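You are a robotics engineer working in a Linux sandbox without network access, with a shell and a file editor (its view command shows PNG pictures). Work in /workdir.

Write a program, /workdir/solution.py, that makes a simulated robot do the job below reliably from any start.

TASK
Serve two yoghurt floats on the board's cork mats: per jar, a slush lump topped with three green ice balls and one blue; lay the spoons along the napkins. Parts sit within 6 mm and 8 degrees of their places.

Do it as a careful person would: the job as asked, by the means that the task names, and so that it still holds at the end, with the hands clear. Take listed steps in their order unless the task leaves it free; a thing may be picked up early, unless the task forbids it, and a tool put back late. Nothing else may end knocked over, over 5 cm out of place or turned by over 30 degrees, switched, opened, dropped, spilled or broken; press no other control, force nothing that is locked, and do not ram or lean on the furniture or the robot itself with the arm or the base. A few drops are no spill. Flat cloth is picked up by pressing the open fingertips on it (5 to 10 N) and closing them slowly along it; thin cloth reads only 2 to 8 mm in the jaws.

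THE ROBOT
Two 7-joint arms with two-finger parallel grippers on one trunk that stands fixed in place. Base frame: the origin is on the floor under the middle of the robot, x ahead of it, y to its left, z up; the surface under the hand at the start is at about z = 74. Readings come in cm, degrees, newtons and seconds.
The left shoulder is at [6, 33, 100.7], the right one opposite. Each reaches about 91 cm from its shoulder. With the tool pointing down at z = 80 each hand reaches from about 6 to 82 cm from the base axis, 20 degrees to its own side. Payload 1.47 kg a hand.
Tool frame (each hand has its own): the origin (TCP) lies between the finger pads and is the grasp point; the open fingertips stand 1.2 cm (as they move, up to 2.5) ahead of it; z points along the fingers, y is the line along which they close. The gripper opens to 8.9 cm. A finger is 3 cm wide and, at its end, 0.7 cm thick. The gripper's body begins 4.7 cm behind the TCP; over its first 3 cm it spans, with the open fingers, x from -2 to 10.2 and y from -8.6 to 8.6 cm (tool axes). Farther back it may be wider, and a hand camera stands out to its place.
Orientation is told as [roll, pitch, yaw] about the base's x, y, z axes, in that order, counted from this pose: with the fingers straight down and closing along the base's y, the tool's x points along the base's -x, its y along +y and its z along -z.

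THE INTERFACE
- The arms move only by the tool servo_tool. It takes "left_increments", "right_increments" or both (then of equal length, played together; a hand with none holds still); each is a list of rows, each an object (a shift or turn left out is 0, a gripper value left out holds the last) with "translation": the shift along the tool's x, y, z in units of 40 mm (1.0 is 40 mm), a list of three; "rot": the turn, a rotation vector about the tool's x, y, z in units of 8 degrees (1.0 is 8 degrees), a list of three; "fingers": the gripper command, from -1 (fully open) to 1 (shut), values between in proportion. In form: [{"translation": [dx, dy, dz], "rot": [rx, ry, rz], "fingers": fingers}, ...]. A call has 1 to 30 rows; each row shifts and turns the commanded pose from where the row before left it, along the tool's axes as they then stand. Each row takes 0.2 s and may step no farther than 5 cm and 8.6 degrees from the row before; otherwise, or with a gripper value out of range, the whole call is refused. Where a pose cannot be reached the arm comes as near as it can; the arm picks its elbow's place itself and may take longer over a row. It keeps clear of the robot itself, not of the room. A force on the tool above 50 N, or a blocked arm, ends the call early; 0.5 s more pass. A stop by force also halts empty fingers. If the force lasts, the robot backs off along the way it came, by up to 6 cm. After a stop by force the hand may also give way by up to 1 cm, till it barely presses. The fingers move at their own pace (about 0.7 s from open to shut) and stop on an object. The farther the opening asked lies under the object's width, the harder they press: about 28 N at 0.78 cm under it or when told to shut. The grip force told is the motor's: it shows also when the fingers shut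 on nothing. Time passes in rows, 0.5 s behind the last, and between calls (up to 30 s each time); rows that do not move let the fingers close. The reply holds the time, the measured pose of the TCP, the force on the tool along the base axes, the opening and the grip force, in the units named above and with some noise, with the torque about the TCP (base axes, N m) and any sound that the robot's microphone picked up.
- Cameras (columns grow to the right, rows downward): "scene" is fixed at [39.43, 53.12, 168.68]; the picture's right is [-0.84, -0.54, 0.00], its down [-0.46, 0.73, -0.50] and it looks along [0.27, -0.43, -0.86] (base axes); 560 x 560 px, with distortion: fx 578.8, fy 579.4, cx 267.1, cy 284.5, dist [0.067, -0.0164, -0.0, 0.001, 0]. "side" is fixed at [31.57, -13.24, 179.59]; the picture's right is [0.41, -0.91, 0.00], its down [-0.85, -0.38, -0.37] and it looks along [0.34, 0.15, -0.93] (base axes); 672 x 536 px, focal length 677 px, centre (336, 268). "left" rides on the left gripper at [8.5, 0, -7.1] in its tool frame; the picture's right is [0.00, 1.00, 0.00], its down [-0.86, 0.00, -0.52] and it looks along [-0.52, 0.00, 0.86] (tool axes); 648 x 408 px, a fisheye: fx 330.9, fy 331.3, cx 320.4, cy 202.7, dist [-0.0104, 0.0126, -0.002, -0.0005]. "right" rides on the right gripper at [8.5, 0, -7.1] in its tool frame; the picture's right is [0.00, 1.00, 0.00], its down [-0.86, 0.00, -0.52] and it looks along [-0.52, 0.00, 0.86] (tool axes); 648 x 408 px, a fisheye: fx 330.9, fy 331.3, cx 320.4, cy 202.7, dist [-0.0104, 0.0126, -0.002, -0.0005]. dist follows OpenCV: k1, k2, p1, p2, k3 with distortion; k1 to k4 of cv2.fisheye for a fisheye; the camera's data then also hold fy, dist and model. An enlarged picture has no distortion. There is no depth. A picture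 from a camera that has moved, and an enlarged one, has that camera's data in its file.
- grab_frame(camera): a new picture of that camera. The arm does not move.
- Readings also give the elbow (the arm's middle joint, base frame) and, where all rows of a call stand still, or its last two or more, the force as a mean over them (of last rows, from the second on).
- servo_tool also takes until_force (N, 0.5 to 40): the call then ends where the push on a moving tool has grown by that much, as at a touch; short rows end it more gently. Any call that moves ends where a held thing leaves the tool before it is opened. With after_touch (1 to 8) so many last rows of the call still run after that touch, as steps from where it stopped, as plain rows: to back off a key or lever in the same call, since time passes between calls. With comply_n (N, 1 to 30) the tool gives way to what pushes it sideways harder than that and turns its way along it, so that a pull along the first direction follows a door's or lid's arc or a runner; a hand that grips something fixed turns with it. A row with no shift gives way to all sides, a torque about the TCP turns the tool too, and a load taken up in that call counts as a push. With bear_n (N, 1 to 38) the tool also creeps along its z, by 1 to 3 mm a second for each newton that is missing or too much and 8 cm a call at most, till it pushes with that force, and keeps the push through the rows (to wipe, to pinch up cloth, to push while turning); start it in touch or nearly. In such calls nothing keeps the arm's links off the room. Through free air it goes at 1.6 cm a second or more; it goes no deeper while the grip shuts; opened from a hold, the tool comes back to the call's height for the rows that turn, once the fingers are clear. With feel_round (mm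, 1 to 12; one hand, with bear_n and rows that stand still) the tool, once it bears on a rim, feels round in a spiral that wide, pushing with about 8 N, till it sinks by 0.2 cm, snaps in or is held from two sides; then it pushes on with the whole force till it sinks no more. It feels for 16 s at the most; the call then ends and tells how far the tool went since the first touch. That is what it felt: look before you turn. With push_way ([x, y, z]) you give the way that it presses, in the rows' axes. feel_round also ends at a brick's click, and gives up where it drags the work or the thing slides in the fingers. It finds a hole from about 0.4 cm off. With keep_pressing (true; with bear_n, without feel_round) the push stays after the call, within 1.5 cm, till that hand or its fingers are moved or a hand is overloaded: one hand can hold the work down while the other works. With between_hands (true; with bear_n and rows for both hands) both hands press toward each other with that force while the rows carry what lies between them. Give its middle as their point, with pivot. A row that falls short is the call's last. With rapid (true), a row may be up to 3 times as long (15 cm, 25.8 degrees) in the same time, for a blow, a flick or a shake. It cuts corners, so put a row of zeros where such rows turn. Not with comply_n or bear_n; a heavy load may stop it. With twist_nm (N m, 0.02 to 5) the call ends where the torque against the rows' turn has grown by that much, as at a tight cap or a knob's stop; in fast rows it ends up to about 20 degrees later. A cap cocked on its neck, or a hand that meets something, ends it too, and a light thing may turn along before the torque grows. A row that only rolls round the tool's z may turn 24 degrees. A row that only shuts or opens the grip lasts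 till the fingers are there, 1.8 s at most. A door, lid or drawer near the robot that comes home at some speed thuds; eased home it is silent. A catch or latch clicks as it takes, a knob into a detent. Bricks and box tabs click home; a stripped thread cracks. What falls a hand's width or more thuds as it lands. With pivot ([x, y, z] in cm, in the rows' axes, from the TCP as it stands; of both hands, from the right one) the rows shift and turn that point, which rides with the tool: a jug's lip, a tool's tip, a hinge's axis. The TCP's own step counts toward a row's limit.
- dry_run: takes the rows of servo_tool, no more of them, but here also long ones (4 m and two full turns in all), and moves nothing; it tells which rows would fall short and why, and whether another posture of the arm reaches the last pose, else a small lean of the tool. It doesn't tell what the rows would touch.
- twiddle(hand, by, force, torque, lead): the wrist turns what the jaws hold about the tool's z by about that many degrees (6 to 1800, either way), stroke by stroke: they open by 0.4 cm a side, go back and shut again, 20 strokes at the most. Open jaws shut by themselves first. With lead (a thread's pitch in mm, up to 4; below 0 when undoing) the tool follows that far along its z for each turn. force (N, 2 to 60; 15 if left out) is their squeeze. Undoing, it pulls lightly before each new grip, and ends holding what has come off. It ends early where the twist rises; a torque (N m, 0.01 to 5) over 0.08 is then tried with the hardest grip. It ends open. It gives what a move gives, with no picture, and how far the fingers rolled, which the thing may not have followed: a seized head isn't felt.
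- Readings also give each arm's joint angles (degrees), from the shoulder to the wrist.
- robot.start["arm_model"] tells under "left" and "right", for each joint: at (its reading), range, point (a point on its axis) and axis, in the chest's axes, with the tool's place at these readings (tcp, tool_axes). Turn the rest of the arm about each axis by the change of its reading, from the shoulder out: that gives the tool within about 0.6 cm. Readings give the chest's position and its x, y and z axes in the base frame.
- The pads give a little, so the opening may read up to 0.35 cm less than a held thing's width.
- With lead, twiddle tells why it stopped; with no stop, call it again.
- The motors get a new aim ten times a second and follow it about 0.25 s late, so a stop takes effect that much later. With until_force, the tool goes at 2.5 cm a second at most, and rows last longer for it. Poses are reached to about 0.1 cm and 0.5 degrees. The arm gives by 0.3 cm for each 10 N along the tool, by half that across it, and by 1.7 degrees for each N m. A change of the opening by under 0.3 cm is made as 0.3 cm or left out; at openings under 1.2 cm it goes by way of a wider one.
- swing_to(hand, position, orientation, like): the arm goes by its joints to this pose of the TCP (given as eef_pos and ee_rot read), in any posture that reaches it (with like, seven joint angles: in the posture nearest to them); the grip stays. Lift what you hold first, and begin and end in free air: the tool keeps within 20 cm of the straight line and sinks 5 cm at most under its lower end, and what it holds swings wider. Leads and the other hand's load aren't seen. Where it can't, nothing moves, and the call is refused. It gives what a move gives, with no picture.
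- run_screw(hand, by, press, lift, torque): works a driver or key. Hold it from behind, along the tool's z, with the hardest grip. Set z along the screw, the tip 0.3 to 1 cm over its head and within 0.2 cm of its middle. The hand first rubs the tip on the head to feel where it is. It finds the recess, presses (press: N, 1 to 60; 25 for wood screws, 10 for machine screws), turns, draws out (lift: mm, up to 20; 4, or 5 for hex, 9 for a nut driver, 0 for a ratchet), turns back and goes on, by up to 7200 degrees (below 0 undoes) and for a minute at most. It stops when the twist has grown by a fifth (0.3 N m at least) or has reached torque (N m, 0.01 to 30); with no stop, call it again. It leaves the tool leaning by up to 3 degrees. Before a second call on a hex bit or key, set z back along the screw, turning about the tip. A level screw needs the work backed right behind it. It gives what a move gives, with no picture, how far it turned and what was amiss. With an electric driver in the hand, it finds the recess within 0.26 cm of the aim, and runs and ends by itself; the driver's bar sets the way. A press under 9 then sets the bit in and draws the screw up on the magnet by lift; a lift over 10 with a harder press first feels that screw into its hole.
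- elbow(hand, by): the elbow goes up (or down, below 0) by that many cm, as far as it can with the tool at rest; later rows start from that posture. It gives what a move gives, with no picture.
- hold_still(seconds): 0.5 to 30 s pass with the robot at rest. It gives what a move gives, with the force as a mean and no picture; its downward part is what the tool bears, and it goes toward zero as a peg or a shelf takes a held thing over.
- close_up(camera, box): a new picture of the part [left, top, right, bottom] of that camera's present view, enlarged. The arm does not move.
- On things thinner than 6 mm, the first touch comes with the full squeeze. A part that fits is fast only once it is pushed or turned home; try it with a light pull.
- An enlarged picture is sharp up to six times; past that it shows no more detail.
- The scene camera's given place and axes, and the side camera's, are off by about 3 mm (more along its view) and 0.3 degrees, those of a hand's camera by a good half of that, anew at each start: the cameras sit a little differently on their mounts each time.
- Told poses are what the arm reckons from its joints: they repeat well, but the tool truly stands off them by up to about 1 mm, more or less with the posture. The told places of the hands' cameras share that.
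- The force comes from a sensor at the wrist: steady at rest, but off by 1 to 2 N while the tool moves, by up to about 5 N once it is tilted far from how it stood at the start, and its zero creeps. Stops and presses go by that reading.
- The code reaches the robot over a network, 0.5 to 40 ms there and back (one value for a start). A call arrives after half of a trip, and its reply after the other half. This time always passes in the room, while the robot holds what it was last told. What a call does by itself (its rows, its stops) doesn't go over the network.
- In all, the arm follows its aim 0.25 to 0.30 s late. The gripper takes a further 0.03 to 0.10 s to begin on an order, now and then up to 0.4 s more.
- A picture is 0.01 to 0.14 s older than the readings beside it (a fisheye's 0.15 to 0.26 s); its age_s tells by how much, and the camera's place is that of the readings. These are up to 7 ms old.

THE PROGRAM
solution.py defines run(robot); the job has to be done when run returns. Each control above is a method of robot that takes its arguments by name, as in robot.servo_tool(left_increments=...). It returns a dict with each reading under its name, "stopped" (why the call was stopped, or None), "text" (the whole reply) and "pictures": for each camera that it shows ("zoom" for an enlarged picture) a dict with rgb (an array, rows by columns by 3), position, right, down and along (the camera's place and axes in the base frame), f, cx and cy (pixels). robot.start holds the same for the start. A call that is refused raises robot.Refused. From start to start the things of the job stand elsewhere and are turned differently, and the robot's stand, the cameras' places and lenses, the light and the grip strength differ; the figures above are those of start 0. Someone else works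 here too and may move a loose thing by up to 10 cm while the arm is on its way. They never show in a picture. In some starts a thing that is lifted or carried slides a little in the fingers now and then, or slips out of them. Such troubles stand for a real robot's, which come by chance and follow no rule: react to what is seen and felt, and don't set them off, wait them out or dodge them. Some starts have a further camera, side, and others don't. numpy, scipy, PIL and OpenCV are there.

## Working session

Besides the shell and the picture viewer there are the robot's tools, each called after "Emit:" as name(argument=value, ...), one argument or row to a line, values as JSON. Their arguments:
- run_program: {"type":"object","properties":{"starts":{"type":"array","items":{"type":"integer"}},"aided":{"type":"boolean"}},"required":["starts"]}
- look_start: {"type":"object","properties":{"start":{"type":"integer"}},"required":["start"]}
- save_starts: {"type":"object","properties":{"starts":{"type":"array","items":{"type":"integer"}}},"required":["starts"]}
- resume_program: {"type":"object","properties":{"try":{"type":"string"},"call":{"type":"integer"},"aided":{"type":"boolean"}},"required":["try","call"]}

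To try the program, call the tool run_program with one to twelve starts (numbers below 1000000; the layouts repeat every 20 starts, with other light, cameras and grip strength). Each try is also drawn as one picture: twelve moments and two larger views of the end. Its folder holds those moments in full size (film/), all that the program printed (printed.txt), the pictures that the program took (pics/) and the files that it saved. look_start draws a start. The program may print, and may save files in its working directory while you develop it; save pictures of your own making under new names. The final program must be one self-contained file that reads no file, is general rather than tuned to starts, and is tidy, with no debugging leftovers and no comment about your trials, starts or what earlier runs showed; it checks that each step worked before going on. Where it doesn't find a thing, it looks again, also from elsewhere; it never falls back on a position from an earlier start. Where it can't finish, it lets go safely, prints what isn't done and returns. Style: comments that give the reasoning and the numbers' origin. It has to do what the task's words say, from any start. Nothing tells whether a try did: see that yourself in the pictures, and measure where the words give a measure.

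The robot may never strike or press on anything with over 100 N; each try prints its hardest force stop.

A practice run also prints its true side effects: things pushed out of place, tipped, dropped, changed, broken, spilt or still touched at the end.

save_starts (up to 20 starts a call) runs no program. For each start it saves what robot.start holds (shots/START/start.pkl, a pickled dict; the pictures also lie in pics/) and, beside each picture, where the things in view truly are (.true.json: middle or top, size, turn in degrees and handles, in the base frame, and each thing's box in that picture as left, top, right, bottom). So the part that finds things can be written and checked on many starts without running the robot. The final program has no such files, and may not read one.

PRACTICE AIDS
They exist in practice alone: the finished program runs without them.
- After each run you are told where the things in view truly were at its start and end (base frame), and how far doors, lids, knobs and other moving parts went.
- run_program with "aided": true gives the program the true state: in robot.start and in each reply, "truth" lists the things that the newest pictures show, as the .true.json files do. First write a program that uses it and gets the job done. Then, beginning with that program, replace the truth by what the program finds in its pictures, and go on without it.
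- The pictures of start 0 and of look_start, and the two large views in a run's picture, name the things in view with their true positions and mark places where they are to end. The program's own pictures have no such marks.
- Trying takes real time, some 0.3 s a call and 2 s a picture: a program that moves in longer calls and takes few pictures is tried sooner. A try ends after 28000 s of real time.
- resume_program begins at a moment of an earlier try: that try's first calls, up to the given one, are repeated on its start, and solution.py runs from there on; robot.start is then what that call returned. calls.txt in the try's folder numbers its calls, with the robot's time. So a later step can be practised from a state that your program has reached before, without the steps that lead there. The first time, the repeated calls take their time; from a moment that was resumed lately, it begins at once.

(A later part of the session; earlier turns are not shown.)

```bash
cd /workdir; cat src/b_arm.py src/c_view.py
```

```text
# ---------------------------------------------------------------------------------------------
# Arms.  A pose is [x, y, z, heading, tilt, roll]: the heading is the way the hand's camera
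# stands out from the tool, the tilt swings the fingers toward that heading about their closing
# line (which so stays level), and the roll tips the closing line.

HANDS = ("left", "right")
SIDE = {"left": 1.0, "right": -1.0}
OPEN = 8.9                    # widest opening of the jaws
PAD = 1.55                    # half the width of a finger pad
TRAVEL = 90.0                 # TCP height at which the hand and a held lump clear a served jar


def tool_axes(pose):
    """The tool's x, y, z axes as matrix columns, for one pose or an array of poses."""
    pose = np.asarray(pose, float)
    angles = np.stack([pose[..., 5], -pose[..., 4], pose[..., 3]], -1).reshape(-1, 3)
    turned = Rotation.from_euler("xyz", angles, degrees=True).as_matrix()
    return turned.reshape(pose.shape[:-1] + (3, 3)) * [1.0, -1.0, -1.0]


def pose_with(point, in_tool, heading, tilt, roll=0.0):
    """The pose(s) with the tool-frame point in_tool at the given point of the room."""
    poses = np.stack(np.broadcast_arrays(0.0, 0.0, 0.0, heading, tilt, roll), -1)
    poses[..., :3] = point - np.einsum("...ij,...j->...i", tool_axes(poses), in_tool)
    return poses


def carried(poses, cloud):
    """Where a cloud of tool-frame points is at each of the poses."""
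    return poses[:, None, :3] + np.einsum("nij,pj->npi", tool_axes(poses), cloud)


def shifted(pose, by):
    return pose + np.r_[by, 0.0, 0.0, 0.0]


def raised(pose, z=TRAVEL):
    return shifted(pose, [0.0, 0.0, max(z - pose[2], 0.0)])


def tip(gap):
    """How far the fingertips stand ahead of the TCP: they swing on 5.5 cm links, from 1.2 cm
    when fully open to 2.5 cm when nearly shut."""
    return np.sqrt(5.5 ** 2 - (gap / 2 - 0.9) ** 2) - 3.0


def gripper(gap):
    """The gripper's convex parts as clouds of tool-frame points, from the fingertips back."""
    g, t = gap / 2, tip(gap)
    knee = np.array([0.0, np.interp(gap, (1.0, 7.7), (5.6, 8.3)),
                     -np.interp(gap, (1.0, 5.0, 7.7), (4.0, 5.0, 6.2))])
    link = block((-0.7, 0.7), (g + 1.0, g + 3.0), (t - 5.5, t - 6.5))
    finger = [block((-PAD, PAD), (g, g + 0.7), (t, t - 3.8)),
              block((-0.75, 0.75), (g + 0.7, g + 1.35), (t - 0.85, t - 4.2)),
              block((-1.4, 1.4), (g, g + 1.7), (t - 3.6, t - 5.4)),
              np.vstack([link, knee + block((-0.7, 0.7), (-0.8, 0.0), (0.0, -1.0))])]
    body = [block((-2.3, 2.3), (-5.2, 5.2), (-4.7, -9.0), 1.6),
            block((-5.6, 3.7), (-4.3, 4.3), (-8.3, -15.5), 2.5),
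            block((7.5, 11.1), (-1.6, 1.6), (-6.6, -9.9), 1.2)]       # the camera
    return finger + [part * [1.0, -1.0, 1.0] for part in finger] + body


class Arm:
    """One arm: what it can reach, and moves between poses."""

    def __init__(self, link, hand):
        self.link, self.hand = link, hand
        model = link.robot.start["arm_model"][hand]
        joints = np.array(model["point"]) + link.reading["chest position"]
        self.shoulder = joints[0]
        upper, fore = (np.linalg.norm(joints[a] - joints[b]) for a, b in ((3, 0), (4, 3)))
        self.span = upper + fore
        # The wrist's middle lies behind the TCP and off the tool's axis, to any side.
        along = np.array(model["tool_axes"][2])
        wrist = np.array(model["tcp"]) - model["point"][4]
        self.wrist_back = wrist @ along
        self.wrist_side = np.linalg.norm(wrist - self.wrist_back * along)
        self.home = np.array([32.0, SIDE[hand] * 48.0, 100.0, 0.0, 0.0, 0.0])
        self.aim = None
        self.sync()

    def bearing(self, point):
        """Direction from the shoulder to the point(s): the heading with the last joint midway."""
        return direction(self.shoulder, point)

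    def read(self, name):
        return self.link.reading[f"{self.hand}_{name}"]

    @property
    def gap(self):
        return self.read("finger_gap")

    def measured(self):
        """The pose as read, its heading counted through as the last joint stands."""
        roll, pitch, yaw = self.read("ee_rot")
        place = np.array(self.read("eef_pos"))
        if self.aim is None:
            near = self.bearing(place) + SIDE[self.hand] * self.read("joint angles")[6]
        else:
            near = self.aim[3]
        return np.r_[place, near + wrap(yaw + 180.0 - near), pitch, -roll]

    def sync(self):
        """Go on from the measured pose, so that small offsets never add up."""
        self.aim = self.measured()

    def slack(self, poses):
        """Reach to spare (cm) at each pose; below zero it is out of the arm's range."""
        poses = np.asarray(poses)
        along = tool_axes(poses)[..., 2]
        flange = poses[..., :3] - self.wrist_back * along
        d = flange - self.shoulder
        axial = (d * along).sum(-1)
        radial = np.linalg.norm(d - axial[..., None] * along, axis=-1)
        stretch = np.hypot(axial, radial - self.wrist_side)
        # The last joint ends at 175 degrees; 25 are kept for the elbow's own swing.
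        twist = 150.0 - np.abs(poses[..., 3] - self.bearing(flange))
        # Near the shoulder the elbow folds up and the first joint would have to whip round.
        folded = np.minimum(stretch - 22.0, np.hypot(d[..., 0], d[..., 1]) - 17.0)
        return np.minimum(np.minimum(self.span - 0.8 - stretch, folded), twist / 5.0)

    def rows(self, poses, gap=None):
        """Servo rows that lead through the poses, each in the axes of the one before."""
        rows, last = [], self.aim
        for pose in poses:
            axes = tool_axes(last)
            turn = Rotation.from_matrix(axes.T @ tool_axes(pose)).as_rotvec(degrees=True)
            rows.append({"translation": (axes.T @ (pose[:3] - last[:3]) / 4.0).tolist(),
                         "rot": (turn / 8.0).tolist()})
            last = pose
        if gap is not None:
            rows[0]["fingers"] = float(np.clip(1.0 - 2.0 * gap / OPEN, -1.0, 1.0))
        return rows

    def steps(self, way, step):
        """The waypoints cut into rows of at most step cm and 8 degrees, eased at each end."""
        poses, last = [], self.aim
        for goal in way:
            d = goal - last
            length = max(np.linalg.norm(d[:3]) / step, np.abs(d[3:]).sum() / 8.0)
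            if length > 1e-3:
                count = np.arange(1.0, np.ceil(length) + 3)
                speed = np.minimum(np.minimum(count, count[::-1]) / 3.0, 1.0)
                poses += [last + d * s for s in np.cumsum(speed) / speed.sum()]
            last = goal
        return poses or [last]

    def play(self, poses, gap=None, **options):
        """Run the poses as rows; returns why that was stopped, or None."""
        return self.link.play({self: poses}, gap, **options)

    def move(self, *way, step=4.0, gap=None):
        return self.play(self.steps(way, step), gap)

    def rise(self, z):
        """Go straight up to that height, as nearly as the joints allow."""
        for _ in range(12):
            with contextlib.suppress(OutOfReach):
                self.move(raised(self.aim, z), step=2.0)
                return

    def askew(self):
        """Whether the elbow has wandered so far round that the first joint may meet its end, or
        the wrist has flipped, which costs 15 cm of reach."""
        angles = self.read("joint angles")
        return not -20.0 < angles[2] < 80.0 or abs(angles[4]) > 90.0 or angles[5] < 0.0

    def swing_home(self):
        """Go home by the joints, which brings the elbow back up over the line to the hand."""
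        self.link.reading = self.link.robot.swing_to(
            hand=self.hand, position=self.home[:3].tolist(), orientation=[0.0, 0.0, 180.0],
            like=[-45.0, -37.0, 14.0, 143.0, 8.0, 73.0, -38.0])
        self.aim = None
        self.sync()

    def feel(self, goal, force, step):
        """Move in a line until the push grows by force; returns True if something was met."""
        count = max(1, int(np.ceil(np.linalg.norm(goal[:3] - self.aim[:3]) / step)))
        poses = np.linspace(self.aim, goal, count + 1)[1:]
        return self.play(list(poses), until_force=force) is not None

    def grip(self, gap):
        """Set the opening; the still rows behind it cover the gripper's late start."""
        self.play([self.aim] * 3, gap)

    def settle(self):
        """Let the arm come to rest: it follows 0.3 s late and pictures are up to 0.3 s old."""
        self.link.reading = self.link.robot.hold_still(seconds=0.5)
        self.sync()

    def trim(self, pose):
        """Come to rest at the pose more exactly than one move does, which misses by 0.1 cm."""
        self.settle()
        for _ in range(3):
            if apart(self.aim, pose) > 0.04:
                self.play([pose])
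                self.settle()


class Link:
    """The robot's controls, with the newest readings."""

    def __init__(self, robot):
        self.robot, self.reading = robot, robot.start

    def play(self, ways, gap=None, **options):
        """Lead each arm through its poses, all at once; returns why that was stopped, or None."""
        count = max(len(way) for way in ways.values())
        for first in range(0, count, 30):
            parts = {arm: (way + way[-1:] * count)[first:min(first + 30, count)]
                     for arm, way in ways.items()}
            rows = {f"{arm.hand}_increments": arm.rows(part, gap) for arm, part in parts.items()}
            self.reading = self.robot.servo_tool(**rows, **options)
            stopped, short = self.reading["stopped"], "out of reach" in self.reading["text"]
            for arm, part in parts.items():
                arm.aim = part[-1]
                if stopped or short:
                    arm.sync()
            if stopped:
                return stopped
            if short:
                raise OutOfReach("an arm fell short of its aim")
        return None


# ---------------------------------------------------------------------------------------------
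# Pictures.  Colours are log ratios to green, less those of the table, which takes the camera's
# cast out.  Measured so (red, blue): green ball (-.03, -.43), blue ball (-.20, .08), yoghurt and
# slush (.17, -.25), spoon handle (.28, -.38), board (.41, -.30), paper (.12, -.10).

CAMERA = np.array([8.5, 0.0, -7.1])       # a hand camera's place in the tool frame
LAMPS = unit(210.0)                       # the room is lit from behind the robot's right shoulder
CELL = 0.25                               # side of a cell of the maps of the table
MAP_X, MAP_Y = np.meshgrid(np.arange(18.0, 100.0, CELL), np.arange(-70.0, 70.0, CELL),
                           indexing="ij")


def level(z):
    """The maps' cells as points at the height z."""
    return np.stack([MAP_X, MAP_Y, np.full_like(MAP_X, z)], -1)


def cells(points):
    """Map indices of points."""
    index = np.rint((points[..., :2] - [MAP_X[0, 0], MAP_Y[0, 0]]) / CELL).astype(int)
    index = np.clip(index, 0, np.array(MAP_X.shape) - 1)
    return index[..., 0], index[..., 1]


class View:
    """One picture of a hand camera, with the parts that the gripper covers marked as unseen."""

    def __init__(self, picture, pose, gap):
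        self.picture, self.pose, self.gap = picture, pose, gap
        self.axes = np.array([picture["right"], picture["down"], picture["along"]])
        self.eye = np.array(picture["position"], float)
        self.rgb = cv2.GaussianBlur(np.asarray(picture["rgb"], np.float32), (0, 0), 0.7)
        self.chroma = np.log(self.rgb[..., ::2] + 8.0) - np.log(self.rgb[..., 1:2] + 8.0)
        self.maps = {"light": self.rgb.mean(2) / 150.0,        # the table reads about 150
                     "burnt": np.float32(self.rgb.max(2) > 248)}
        rows, columns = np.indices(self.rgb.shape[:2])
        # The fisheye's corners are black and the gripper's body fills the lowest rows.
        self.seen = ((np.hypot(columns - picture["cx"], rows - picture["cy"]) < 335)
                     & (rows < 385)).astype(np.uint8)

    def calibrate(self, shift, cast):
        """Apply the camera's true place on its mount and the table's colour as it sees it."""
        self.eye = self.picture["position"] + tool_axes(self.pose) @ shift
        red, blue = np.moveaxis(self.chroma - np.float32(cast), 2, 0)
        light = self.maps["light"]
        self.maps.update(red=red, green=-red - blue, blue=blue - red, cream=red - blue,
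                         tan=(red - blue) * light, tint=np.hypot(red, blue),
                         slush=red - blue + 0.4 * light, steel=red - blue - 0.5 * light,
                         line=cv2.morphologyEx(light, cv2.MORPH_BLACKHAT, np.ones((7, 7))))
        for part in gripper(self.gap)[:8]:
            self.hide(self.pose[:3] + part @ tool_axes(self.pose).T)
        return self

    def project(self, points):
        """Pixel indices of points, by the fisheye model."""
        p = self.picture
        q = (points - self.eye) @ self.axes.T
        off = np.hypot(q[..., 0], q[..., 1]) + 1e-9
        angle = np.minimum(np.arctan2(off, q[..., 2]), 1.5)
        scale = angle * np.polyval([*p["dist"][::-1], 1.0], angle ** 2) / off
        pixels = q[..., :2] * scale[..., None] * [p["f"], p["fy"]] + [p["cx"], p["cy"]]
        return (pixels - 0.5).astype(np.float32)

    def hide(self, points):
        """Mark what lies behind a convex cloud of points as unseen."""
        hull = cv2.convexHull(np.rint(self.project(points)).astype(np.int32))
        cv2.fillConvexPoly(self.seen, hull, 0)
        cv2.polylines(self.seen, [hull], True, 0, 6)

    def sample(self, feature, points):
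        """The feature at a 2-D array of points, and which of them are seen."""
        pixels = self.project(points)
        values = cv2.remap(self.maps[feature], pixels, None, cv2.INTER_LINEAR,
                           borderMode=cv2.BORDER_REPLICATE)
        return values, cv2.remap(self.seen, pixels, None, cv2.INTER_NEAREST) > 0


def top_view(views, feature, z):
    """The feature on the level z as a map, mostly from the steepest views; 0 where unseen."""
    points = level(z)
    total, weights = 0.0, 1e-9
    for view in views:
        values, seen = view.sample(feature, points)
        weight = seen * ((view.eye[2] - z) / np.linalg.norm(points - view.eye, axis=-1)) ** 10
        weight *= 1.0 - 0.99 * view.sample("burnt", points)[0]
        total, weights = total + weight * values, weights + weight
    return np.float32(total / weights)


def matches(image, area, pattern, size, floor, spacing, yaws=(0.0,)):
    """Where in the area a map is higher within a pattern than on each of its sides, as (x, y, yaw),
    the best first.  pattern(u, v) gives the inner region and the sides, out to size."""
    x, y = np.meshgrid(*[np.arange(-size, size + CELL / 2, CELL)] * 2, indexing="ij")
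    scores = []
    for c, s, _ in unit(np.asarray(yaws)):
        within, *sides = (np.float32(region / region.sum())
                          for region in pattern(c * x + s * y, c * y - s * x))
        scores.append(np.min([cv2.filter2D(image, -1, within - side) for side in sides], 0))
    best, turn = np.max(scores, 0) * area, np.argmax(scores, 0)
    found = []
    while best.max() > floor and len(found) < 16:
        at = np.unravel_index(best.argmax(), best.shape)
        found.append((MAP_X[at], MAP_Y[at], yaws[turn[at]]))
        best[np.hypot(MAP_X - MAP_X[at], MAP_Y - MAP_Y[at]) < spacing] = 0.0
    return found


# ---------------------------------------------------------------------------------------------
# Fitting an outline to the edges in one or more views.

@dataclass
class Edge:
    """A chain of points with the feature higher on its left, as the camera sees it."""
    points: np.ndarray
    feature: str
    step: float               # a step in the feature that is clearly this edge
    rough: float = 0.04       # how far the true edge may wander from the chain
    form: str = "step"        # or "either" side higher, or a thin dark "line"


@dataclass
class Fit:
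    place: np.ndarray
    agree: float              # share of the seen outline that has an edge where it should
    weakest: float            # the same for its worst edge, low also if that is hardly seen
    cover: float              # share of the outline that is seen, in the best view
    roll: float = 0.0         # of a spoon about its handle


def profiles(view, outline, place, offsets):
    """For each piece of the outline: edge strength across it, the blur of that, whether it is
    seen, how each number of the place moves it, and which edge it belongs to."""
    edges = outline(view, place)
    nudged = [outline(view, place + nudge) for nudge in 0.01 * np.eye(len(place))]
    pitch = offsets[1] - offsets[0]
    for k, edge in enumerate(edges):
        middles = (edge.points[1:] + edge.points[:-1]) / 2
        rays = middles - view.eye
        across = np.cross(rays, np.diff(edge.points, axis=0))
        across /= np.linalg.norm(across, axis=1, keepdims=True)
        values, seen = view.sample(edge.feature,
                                   middles[:, None] + offsets[:, None] * across[:, None])
        blur = np.hypot(edge.rough, np.linalg.norm(rays, axis=1).mean() / view.picture["f"])
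        width = blur / pitch
        order = 2 if edge.form == "line" else 1
        slope = ndimage.gaussian_filter1d(values, width, order=order, mode="nearest")
        # Scaled so that a sharp step, or a line as wide as the blur, reads its own height.
        strength = 2.5 * (-width) ** order * slope / edge.step
        if edge.form == "either":
            strength = np.abs(strength)
        moves = np.array([other[k].points - edge.points for other in nudged]) / 0.01
        levers = np.einsum("pnc,nc->np", (moves[:, 1:] + moves[:, :-1]) / 2, across)
        yield (strength * seen, np.full(len(rays), blur), seen[:, len(offsets) // 2], levers,
               np.full(len(rays), k))


def fit(views, outline, guess, search, doubt):
    """The place near guess at which outline(view, place) lies on edges.  Each number is first
    searched within +-search, then all are refined, held to the guess within about doubt."""
    guess, search, doubt = (np.asarray(a, float) for a in (guess, search, doubt))
    place, pitch = guess.copy(), 0.04
    for stage in range(4):
        reach = 0.6 if stage else 0.6 + 1.5 * search[:3].max()
        offsets = pitch * np.arange(-int(reach / pitch), int(reach / pitch) + 1)
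        parts = [[np.concatenate(a) for a in zip(*profiles(view, outline, place, offsets))]
                 for view in views]
        cover = max(part[2].mean() for part in parts)
        strength, blur, seen, levers, owner = (np.concatenate(a) for a in zip(*parts))
        if seen.sum() < 6:
            return Fit(guess, 0.0, 0.0, 0.0)
        if stage == 0:
            votes = ndimage.uniform_filter1d(np.tanh(np.maximum(strength, -0.2)), 3)
            trials = np.array(list(itertools.product(
                *[np.linspace(-s, s, 17) if s else [0.0] for s in search])), np.float32)
            index = np.rint((trials @ np.float32(levers.T) - offsets[0]) / pitch).astype(int)
            totals = votes[np.arange(len(votes)), index.clip(0, len(offsets) - 1)].sum(1)
            place += trials[totals.argmax()]
            continue
        strength, blur, levers = strength[seen], blur[seen], levers[seen]
        near = strength * (np.abs(offsets) < (4.0 - 0.6 * stage) * blur[:, None])
        peak = near[:, 1:-1].argmax(1) + 1
        low, top, high = (strength[np.arange(len(peak)), peak + k] for k in (-1, 0, 1))
        between = np.clip((high - low) / np.maximum(4 * top - 2 * low - 2 * high, 1e-6), -1, 1)
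        errors, change = offsets[peak] + pitch * between, np.zeros(len(place))
        for _ in range(5):
            misfit = (errors - levers @ change) / blur
            weight = np.clip(top, 0.0, 1.0) ** 2 / blur ** 2 / (1.0 + misfit ** 2) ** 2
            change = np.linalg.solve(levers.T * weight @ levers + np.diag(doubt ** -2.0),
                                     levers.T * weight @ errors + (guess - place) / doubt ** 2)
        place += change
    good = (top > 0.5) & (np.abs(misfit) < 1.5)
    shares = np.bincount(owner[seen], good, owner.max() + 1) / np.maximum(
        np.bincount(owner, seen), 0.4 * np.bincount(owner))
    return Fit(place, good.mean(), shares.min(), cover)


def chain(a, b, step=0.3):
    return np.linspace(a, b, 2 + int(np.linalg.norm(np.subtract(b, a)) / step))


def loop(box, step=0.3):
    """A level box's outline, anticlockwise from above."""
    corners = [(box[i], box[j], 0.0) for i, j in ((0, 2), (1, 2), (1, 3), (0, 3), (0, 2))]
    return np.vstack([chain(a, b, step)[:-1] for a, b in zip(corners, corners[1:])]
                     + corners[:1])


CIRCLE = unit(np.linspace(0.0, 360.0, 61))


def silhouette(view, middle, radius, half, rounding, axis=UP):
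    """The outline of a drum whose lower and upper edge are rounded by the two radii given; that
    of a ball if all sizes are equal."""
    ray = middle - view.eye
    distance = np.linalg.norm(ray)
    side = np.cross(ray, view.axes[1])
    side /= np.linalg.norm(side)
    lean = radius / distance
    around = unit(np.linspace(0.0, 360.0, 241))[:, :2] @ [side, np.cross(side, ray / distance)]
    normals = around * np.sqrt(1 - lean ** 2) - lean * ray / distance
    along = normals @ axis[:, None]
    outward, rounding = normals - along * axis, np.where(along < 0.0, *rounding)
    points = (middle + (radius - rounding) * outward / np.linalg.norm(outward, axis=1, keepdims=True)
              + rounding * normals + (half - rounding) * np.tanh(8.0 * along) * axis)
    length = np.r_[0.0, np.linalg.norm(np.diff(points @ view.axes[:2].T, axis=0), axis=1).cumsum()]
    return np.column_stack([np.interp(np.linspace(0.0, length[-1], len(CIRCLE)), length, column)
                            for column in points.T])


def finger_outline(view, shift):
    """The edges of the fully open pads as they seem to stand if the camera is off its told place
    by shift.  That is some 0.15 cm on each axis, as much as a ball has to spare in a jar."""
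    inner, outer, end, side = 4.465, 5.24, 1.075, 1.48
    pieces = (((-side, inner, end - 2.6), (-side, inner, end - 0.15)),
              ((0.15 - side, inner, end), (1.2, inner, end)),
              ((side, inner + 0.25, end), (side, inner + 0.6, end)),
              ((side, outer, end - 0.2), (side, outer, end - 2.2)))
    chains = [np.linspace(a, b, 13) for a, b in pieces]
    chains += [points[::-1] * [1.0, -1.0, 1.0] for points in chains]
    return [Edge(view.pose[:3] + (points - shift) @ tool_axes(view.pose).T, "light", 0.3, 0.02)
            for points in chains]


def table_cast(views):
    """The table's colour in a camera: it fills most of the working area."""
    points = level(TABLE)[48:240:4, 80:-80:4]
    colours = []
    for view in views:
        columns, rows = np.rint(view.project(points.reshape(-1, 3))).astype(int).T
        above_fingers = (rows >= 0) & (rows < 240) & (columns > 40) & (columns < 600)
        at = rows[above_fingers], columns[above_fingers]
        colours.append(view.chroma[at][view.maps["burnt"][at] == 0])
    colours = np.concatenate(colours)
    cast = np.median(colours, 0)
    for _ in range(3):
        cast = np.median(colours[np.linalg.norm(colours - cast, axis=1) < 0.07], 0)
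    return cast
```

```bash
cd /workdir; cat src/d_find.py
```

```text
# ---------------------------------------------------------------------------------------------
# Finding the things: a coarse match on a top view gives candidates, and one counts only if its
# whole outline then fits the pictures at a height where such a thing can lie.

def outline_of(kind, roll=0.0):
    """The function that gives a thing's edges, for a view and a place.  Balls and lumps have no
    yaw; their fourth number is by how much they look larger than they usually do.  A spoon that
    has fallen may lie rolled about its handle."""
    def ball(view, place):
        size, step = 1.15 + place[3], 0.2 if kind == "green" else 0.12
        return [Edge(silhouette(view, place[:3], size, size, (size, size)), kind, step, 0.03)]

    def lump(view, place):
        points = silhouette(view, place[:3], 2.55 + place[3], HALF[kind] + place[3], (0.9, 0.9))
        return [Edge(points, "slush", 0.25, 0.08)]

    def jar(view, place):
        rim = place[:3] + RIM * CIRCLE + [0.0, 0.0, HALF[kind] - 0.1]
        return [Edge(rim, "light", 0.12, 0.07, "line")]

    def spoon(view, place):
        u0, u1, v0, v1 = BOWL
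        radii = [u1 * unit(roll)[[0, 2, 1]], [0.0, (v1 - v0) / 2, 0.0]]
        bowl = CIRCLE[::2, :2] @ radii + [0.0, (v0 + v1) / 2, 0.1]
        return [Edge(to_room(place, loop(HANDLE, 0.2) + [0.0, 0.0, 0.2]), "tan", 0.1, 0.06),
                Edge(to_room(place, bowl), "steel", 0.2, 0.06, "either")]

    def board(view, place):
        cork = [MAT_RADIUS * CIRCLE + [u, 0.0, 0.0] for u in MATS]
        return ([Edge(to_room(place, loop(box)), "light", 0.5) for box in NAPKINS]
                + [Edge(to_room(place, mat), "tan", 0.2, 0.15) for mat in cork])

    def card(view, place):
        top = 6.0 * np.array([np.tan(np.radians(CARD_LEAN)), 0.0, 1.0])
        left, right = np.array([[0.0, CARD_HALF, 0.0], [0.0, -CARD_HALF, 0.0]])
        return [Edge(to_room(place, chain(a, b, 0.5)), "light", 0.15, 0.15)
                for a, b in ((left + top, left), (left, right), (right, right + top))]

    return {"jar": jar, "lump": lump, "spoon": spoon, "board": board, "card": card}.get(kind, ball)


def nearest(views, place, count):
    """The views that show a place from nearest, of those that show it at all."""
    around = place[:3] + 2.0 * CIRCLE[None, ::10]
    showing = [view for view in views if view.sample("light", around)[1].mean() > 0.3]
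    return sorted(showing, key=lambda view: np.linalg.norm(view.eye - place[:3]))[:count]


def looks_like(view, kind, place):
    """Whether the colour within a fitted outline is that of the kind."""
    middle, radius = {"jar": (-1.0, 2.0), "lump": (0.5, 1.6)}.get(kind, (0.0, 0.8))
    points = np.linspace(0.2, 1.0, 4)[:, None, None] * radius * CIRCLE[::4] + [0.0, 0.0, middle]
    if kind == "spoon":
        points = chain((0.0, -6.0, 0.4), (0.0, 1.0, 0.4))[None]

    def colour(feature):
        values, seen = view.sample(feature, to_room(place, points))
        return np.median(values[seen]) if seen.any() else np.nan

    # The dish and the board are darker than any of them, unless the hand is near and shades them.
    if not colour("light") > np.interp(view.eye[2] - place[2], (12.0, 30.0), (0.2, 0.55)):
        return False
    if kind in BALLS:
        return colour(kind) > (0.25 if kind == "green" else 0.13)
    if kind == "spoon":
        return colour("cream") > 0.35 and colour("green") > -0.05
    creamy = colour("cream") > 0.28 and colour("red") < 0.27 and colour("green") < 0.22
    return creamy or colour("burnt") > 0.5


def refit(views, kind, guess, search=0.6, expected=True):
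    """The fit of a thing that lies about at the guess, or None if it is not there.  Where none is
    expected, each of its edges has to show, not just most of the outline."""
    spoon = kind == "spoon"
    guess = np.r_[guess[:3], guess[3] if spoon else 0.0]
    enough = 0.4 if kind in BALLS else 0.55       # the balls' colours tell much by themselves
    fits = []
    for roll in (0.0, 90.0, 45.0, -45.0) if spoon else (0.0,):
        found = fit(views, outline_of(kind, roll), guess, (search, search, 0.0, 5.0 * spoon),
                    (1.0, 1.0, 0.5, 10.0) if spoon else (1.0, 1.0, 0.2, 0.04))
        found.roll = roll
        if ((found.agree if expected else found.weakest) > enough and found.cover > 0.5
                and abs(found.place[2] - guess[2]) < 2.0):
            fits.append(found)
        if found.weakest > 0.75 or found.agree < 0.3:
            break
    found = max(fits, key=lambda found: found.weakest - 0.15 * bool(found.roll), default=None)
    # A jar that is expected may be full already, so its colour tells nothing.
    if found and (expected and kind == "jar" or looks_like(views[-1], kind, found.place)):
        return found
    return None


def hollow_up(view, spoon):
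    """Whether a level spoon's bowl is hollow side up.  Then it mirrors the room's lamps on its
    side away from them, half a radius from its middle; its back does so on the side toward them."""
    disc = np.linspace(0.1, 0.9, 9)[:, None, None] * CIRCLE[1:]
    u0, u1, v0, v1 = BOWL
    points = disc * [u1, (v1 - v0) / 2, 0.0] + [0.0, (v0 + v1) / 2, 0.0]
    light = view.sample("light", to_room(spoon, points))[0]
    glint = np.maximum(light - np.median(light), 0.0) ** 2
    return (glint * (disc @ axes_of(spoon) @ LAMPS)).sum() < 0.0


def ring(inner, outer):
    return lambda u, v: (np.hypot(u, v) >= inner) & (np.hypot(u, v) <= outer)


def candidates(views, kind, area, floor):
    """Rough places where a thing of the kind may lie, at about the height of that floor."""
    def blobs(feature, z, top, radius, least):
        image = np.clip(top_view(views, feature, z) / top, 0.0, 1.0)
        within, around = ring(0.0, 0.85 * radius), ring(radius + 0.4, radius + 1.0)
        found = matches(image, area, lambda u, v: (within(u, v), around(u, v)), radius + 1.0, least,
                        1.6 * radius)
        return [np.array([x, y, z, 0.0]) for x, y, _ in found]

    z = floor + HALF[kind]
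    if kind in BALLS:
        return blobs(kind, z, 0.35 if kind == "green" else 0.22, RADIUS[kind], 0.25)
    if kind == "lump":
        return blobs("slush", z + 0.4, 0.9, RADIUS[kind], 0.15)
    if kind == "jar":
        image = np.clip(top_view(views, "line", z + HALF[kind]) / 0.2, 0.0, 1.0)
        on, inner, outer = ring(3.0, 3.4), ring(2.3, 2.7), ring(3.7, 4.1)
        found = matches(image, area, lambda u, v: (on(u, v), inner(u, v), outer(u, v)), 4.25, 0.1, 2.0)
        return [np.array([x, y, z, 0.0]) for x, y, _ in found]

    def handle(u, v):
        return [outside((middle - 0.3, middle + 0.3, -4.4, 4.4), u, v) < 0.0
                for middle in (0.0, -1.0, 1.0)]

    z += 1.4                  # most likely it lies on its rest
    found = matches(top_view(views, "tan", z), area, handle, 4.75, 0.04, 2.5, np.arange(0, 180, 6.0))
    back = (HANDLE[2] + HANDLE[3]) / 2
    return [np.r_[[x, y, z] - back * unit(yaw + end + 90.0), yaw + end]
            for x, y, yaw in found for end in (0.0, 180.0)]


def find(views, kind, area, floor=TABLE, known=()):
    """The places of all things of a kind that the views show, the clearest first.  The views are
    tried singly, as the two cameras disagree by up to 0.4 cm from afar."""
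    fits = []
    for n, guess in enumerate([*known, *candidates(views, kind, area, floor)]):
        tries = (refit([view], kind, guess, 1.0, n < len(known)) for view in nearest(views, guess, 3))
        fits += itertools.islice(filter(None, tries), 1)
    places, grips = [], []
    for found in sorted(fits, key=lambda found: -found.weakest):
        grip = to_room(found.place, [0.0, -2.7 if kind == "spoon" else 0.0, 0.0])
        if all(apart(grip, other) > min(1.5 * RADIUS[kind], 3.0) for other in grips):
            places.append(found.place)
            grips.append(grip)
    return places


def find_sunk_lump(view, jar, before):
    """The lump in a jar that is seen from above, in a list; empty if it has none.  It is as cream
    as the yoghurt, but casts a shadow on that.  It may lie flat, lean on the glass or stand on
    its edge.  Then its top is told from its underside by the rounder corners, once: a stroke
    does not turn it round from how it stood before."""
    def fit_at(tilt, yaw):
        def outline(view, place):
            axis = cos * UP + sin * unit(place[3])
            return [Edge(silhouette(view, place[:3], 2.5, 1.33, LUMP_EDGES, axis), "light", 0.1, 0.07)]

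        sin, cos = np.sin(np.radians(tilt)), np.cos(np.radians(tilt))
        z = jar[2] + LUMP_IN_JAR + (RADIUS["lump"] - HALF["lump"]) * bool(tilt)
        found = fit([view], outline, np.r_[jar[:2], z, yaw], (1.3, 1.3, 0.0, 0.0),
                    (2.0, 2.0, 0.05, 10.0))
        return found.agree - 0.1 * bool(tilt), Thing("lump", found.place, True, tilt)

    fits = [fit_at(0.0, 0.0)]
    if fits[0][0] < 0.8:
        yaws = before.place[3] + np.arange(-75.0, 76.0, 15.0) if before and before.tilt else HEADINGS
        fits += itertools.starmap(fit_at, itertools.product((45.0, 57.0, 68.0, 90.0, 95.0), yaws))
    agree, lump = max(fits, key=lambda found: found[0])
    find_sunk_lump.last = agree, lump
    return [lump] if agree > 0.65 else []


def slide_of(view, kind, middle):
    """How far a ball or lump that was taken at the tool-frame point middle has slid toward the
    fingertips; None if it is gone.  One view can't tell which way it slid, as the outline is too
    lumpy to give its distance, so that is taken to be downward."""
    def in_room(place):
        return np.r_[view.pose[:3] + tool_axes(view.pose) @ place[:3], place[3]]

    found = fit([view], lambda view, place: outline_of(kind)(view, in_room(place)), np.r_[middle, 0.0],
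                (0.0, 0.0, 1.0, 0.15), (0.02, 0.05, 1.0, 0.1))
    slide_of.last = found
    if found.agree > 0.35 and looks_like(view, kind, in_room(found.place)):
        return found.place[2] - middle[2]
    return None


def fit_board(views, guess, search):
    return fit(views, outline_of("board"), guess, (search, search, 0.0, 4.0 * search),
               (1.0, 1.0, 0.01, 5.0))


def find_board(views, area, yaws):
    """The board is the one large reddish thing.  Turned half round it would still have its
    napkins and one mat in place, so several candidates are compared."""
    def pattern(u, v):
        edge = outside(BOARD, u, v)
        paper = np.min([outside(box, u, v) for box in NAPKINS], 0) < 0.0
        return (edge < 0.0) & ~paper, paper | ((edge > 0.0) & (edge < 1.0))

    image = np.clip((top_view(views, "red", BOARD_TOP) - 0.12) / 0.2, 0.0, 1.0)
    guesses = []
    for x, y, yaw in matches(image, area, pattern, 18.5, 0.2, 5.0, yaws)[:3]:
        guess = np.array([x, y, BOARD_TOP, yaw])
        between_napkins = np.mean(NAPKINS, 0)[:2].mean()
        guesses += [guess, np.r_[to_room(guess, [2 * between_napkins, 0.0, 0.0]), yaw + 180.0]]
    fits = [fit_board(views, guess, 1.5) for guess in guesses
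            if np.abs(wrap(guess[3] - yaws)).min() < 10.0]
    best = max(fits, key=lambda found: found.agree, default=None)
    return best.place if best and best.agree > 0.6 else None


def find_card(views, area):
    """The card is the only pale thing that wide; it faces the robot."""
    def pattern(u, v):
        edge = outside((0.0, 3.0, -CARD_HALF, CARD_HALF), u, v)
        return edge < 0.0, (edge > 0.0) & (edge < 2.0) & (u < 3.0)

    image = np.clip(top_view(views, "cream", TABLE) / 0.15, 0.0, 1.0)
    for x, y, yaw in matches(image, area, pattern, 23.5, 0.3, 5.0, np.arange(-30, 31, 3.0))[:3]:
        found = fit(views, outline_of("card"), [x, y, TABLE, yaw], (1.0, 1.5, 0.0, 2.0),
                    (1.0, 1.0, 0.01, 3.0))
        if found.agree > 0.4:
            return found.place
    return None


def hide_card(view, card):
    """The card shows balls and jars too.  It is hidden strip by strip, as the fisheye bends it."""
    if card is not None:
        top = CARD_HEIGHT * np.array([np.tan(np.radians(CARD_LEAN)), 0.0, 1.0])
        for v in np.arange(-CARD_HALF, CARD_HALF, 3.0):
            sides = [chain((0.0, side, 0.0), top + (0.0, side, 0.0), 4.0) for side in (v, v + 3.0)]
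            view.hide(to_room(card, np.vstack(sides)))


def bare_table(views):
    """The cells that show nothing but the table, and the table's whole top."""
    light = top_view(views, "light", TABLE)
    bare = (top_view(views, "tint", TABLE) < 0.085) & (light > 0.65 * np.median(light))
    labels = ndimage.label(ndimage.binary_opening(bare, iterations=4))[0]
    largest = labels == np.bincount(labels[labels > 0], minlength=1).argmax()
    top = np.zeros(bare.shape, np.uint8)
    cv2.fillConvexPoly(top, cv2.convexHull(cv2.findNonZero(np.uint8(largest))), 1)
    return bare, ndimage.binary_erosion(top, iterations=4)
```

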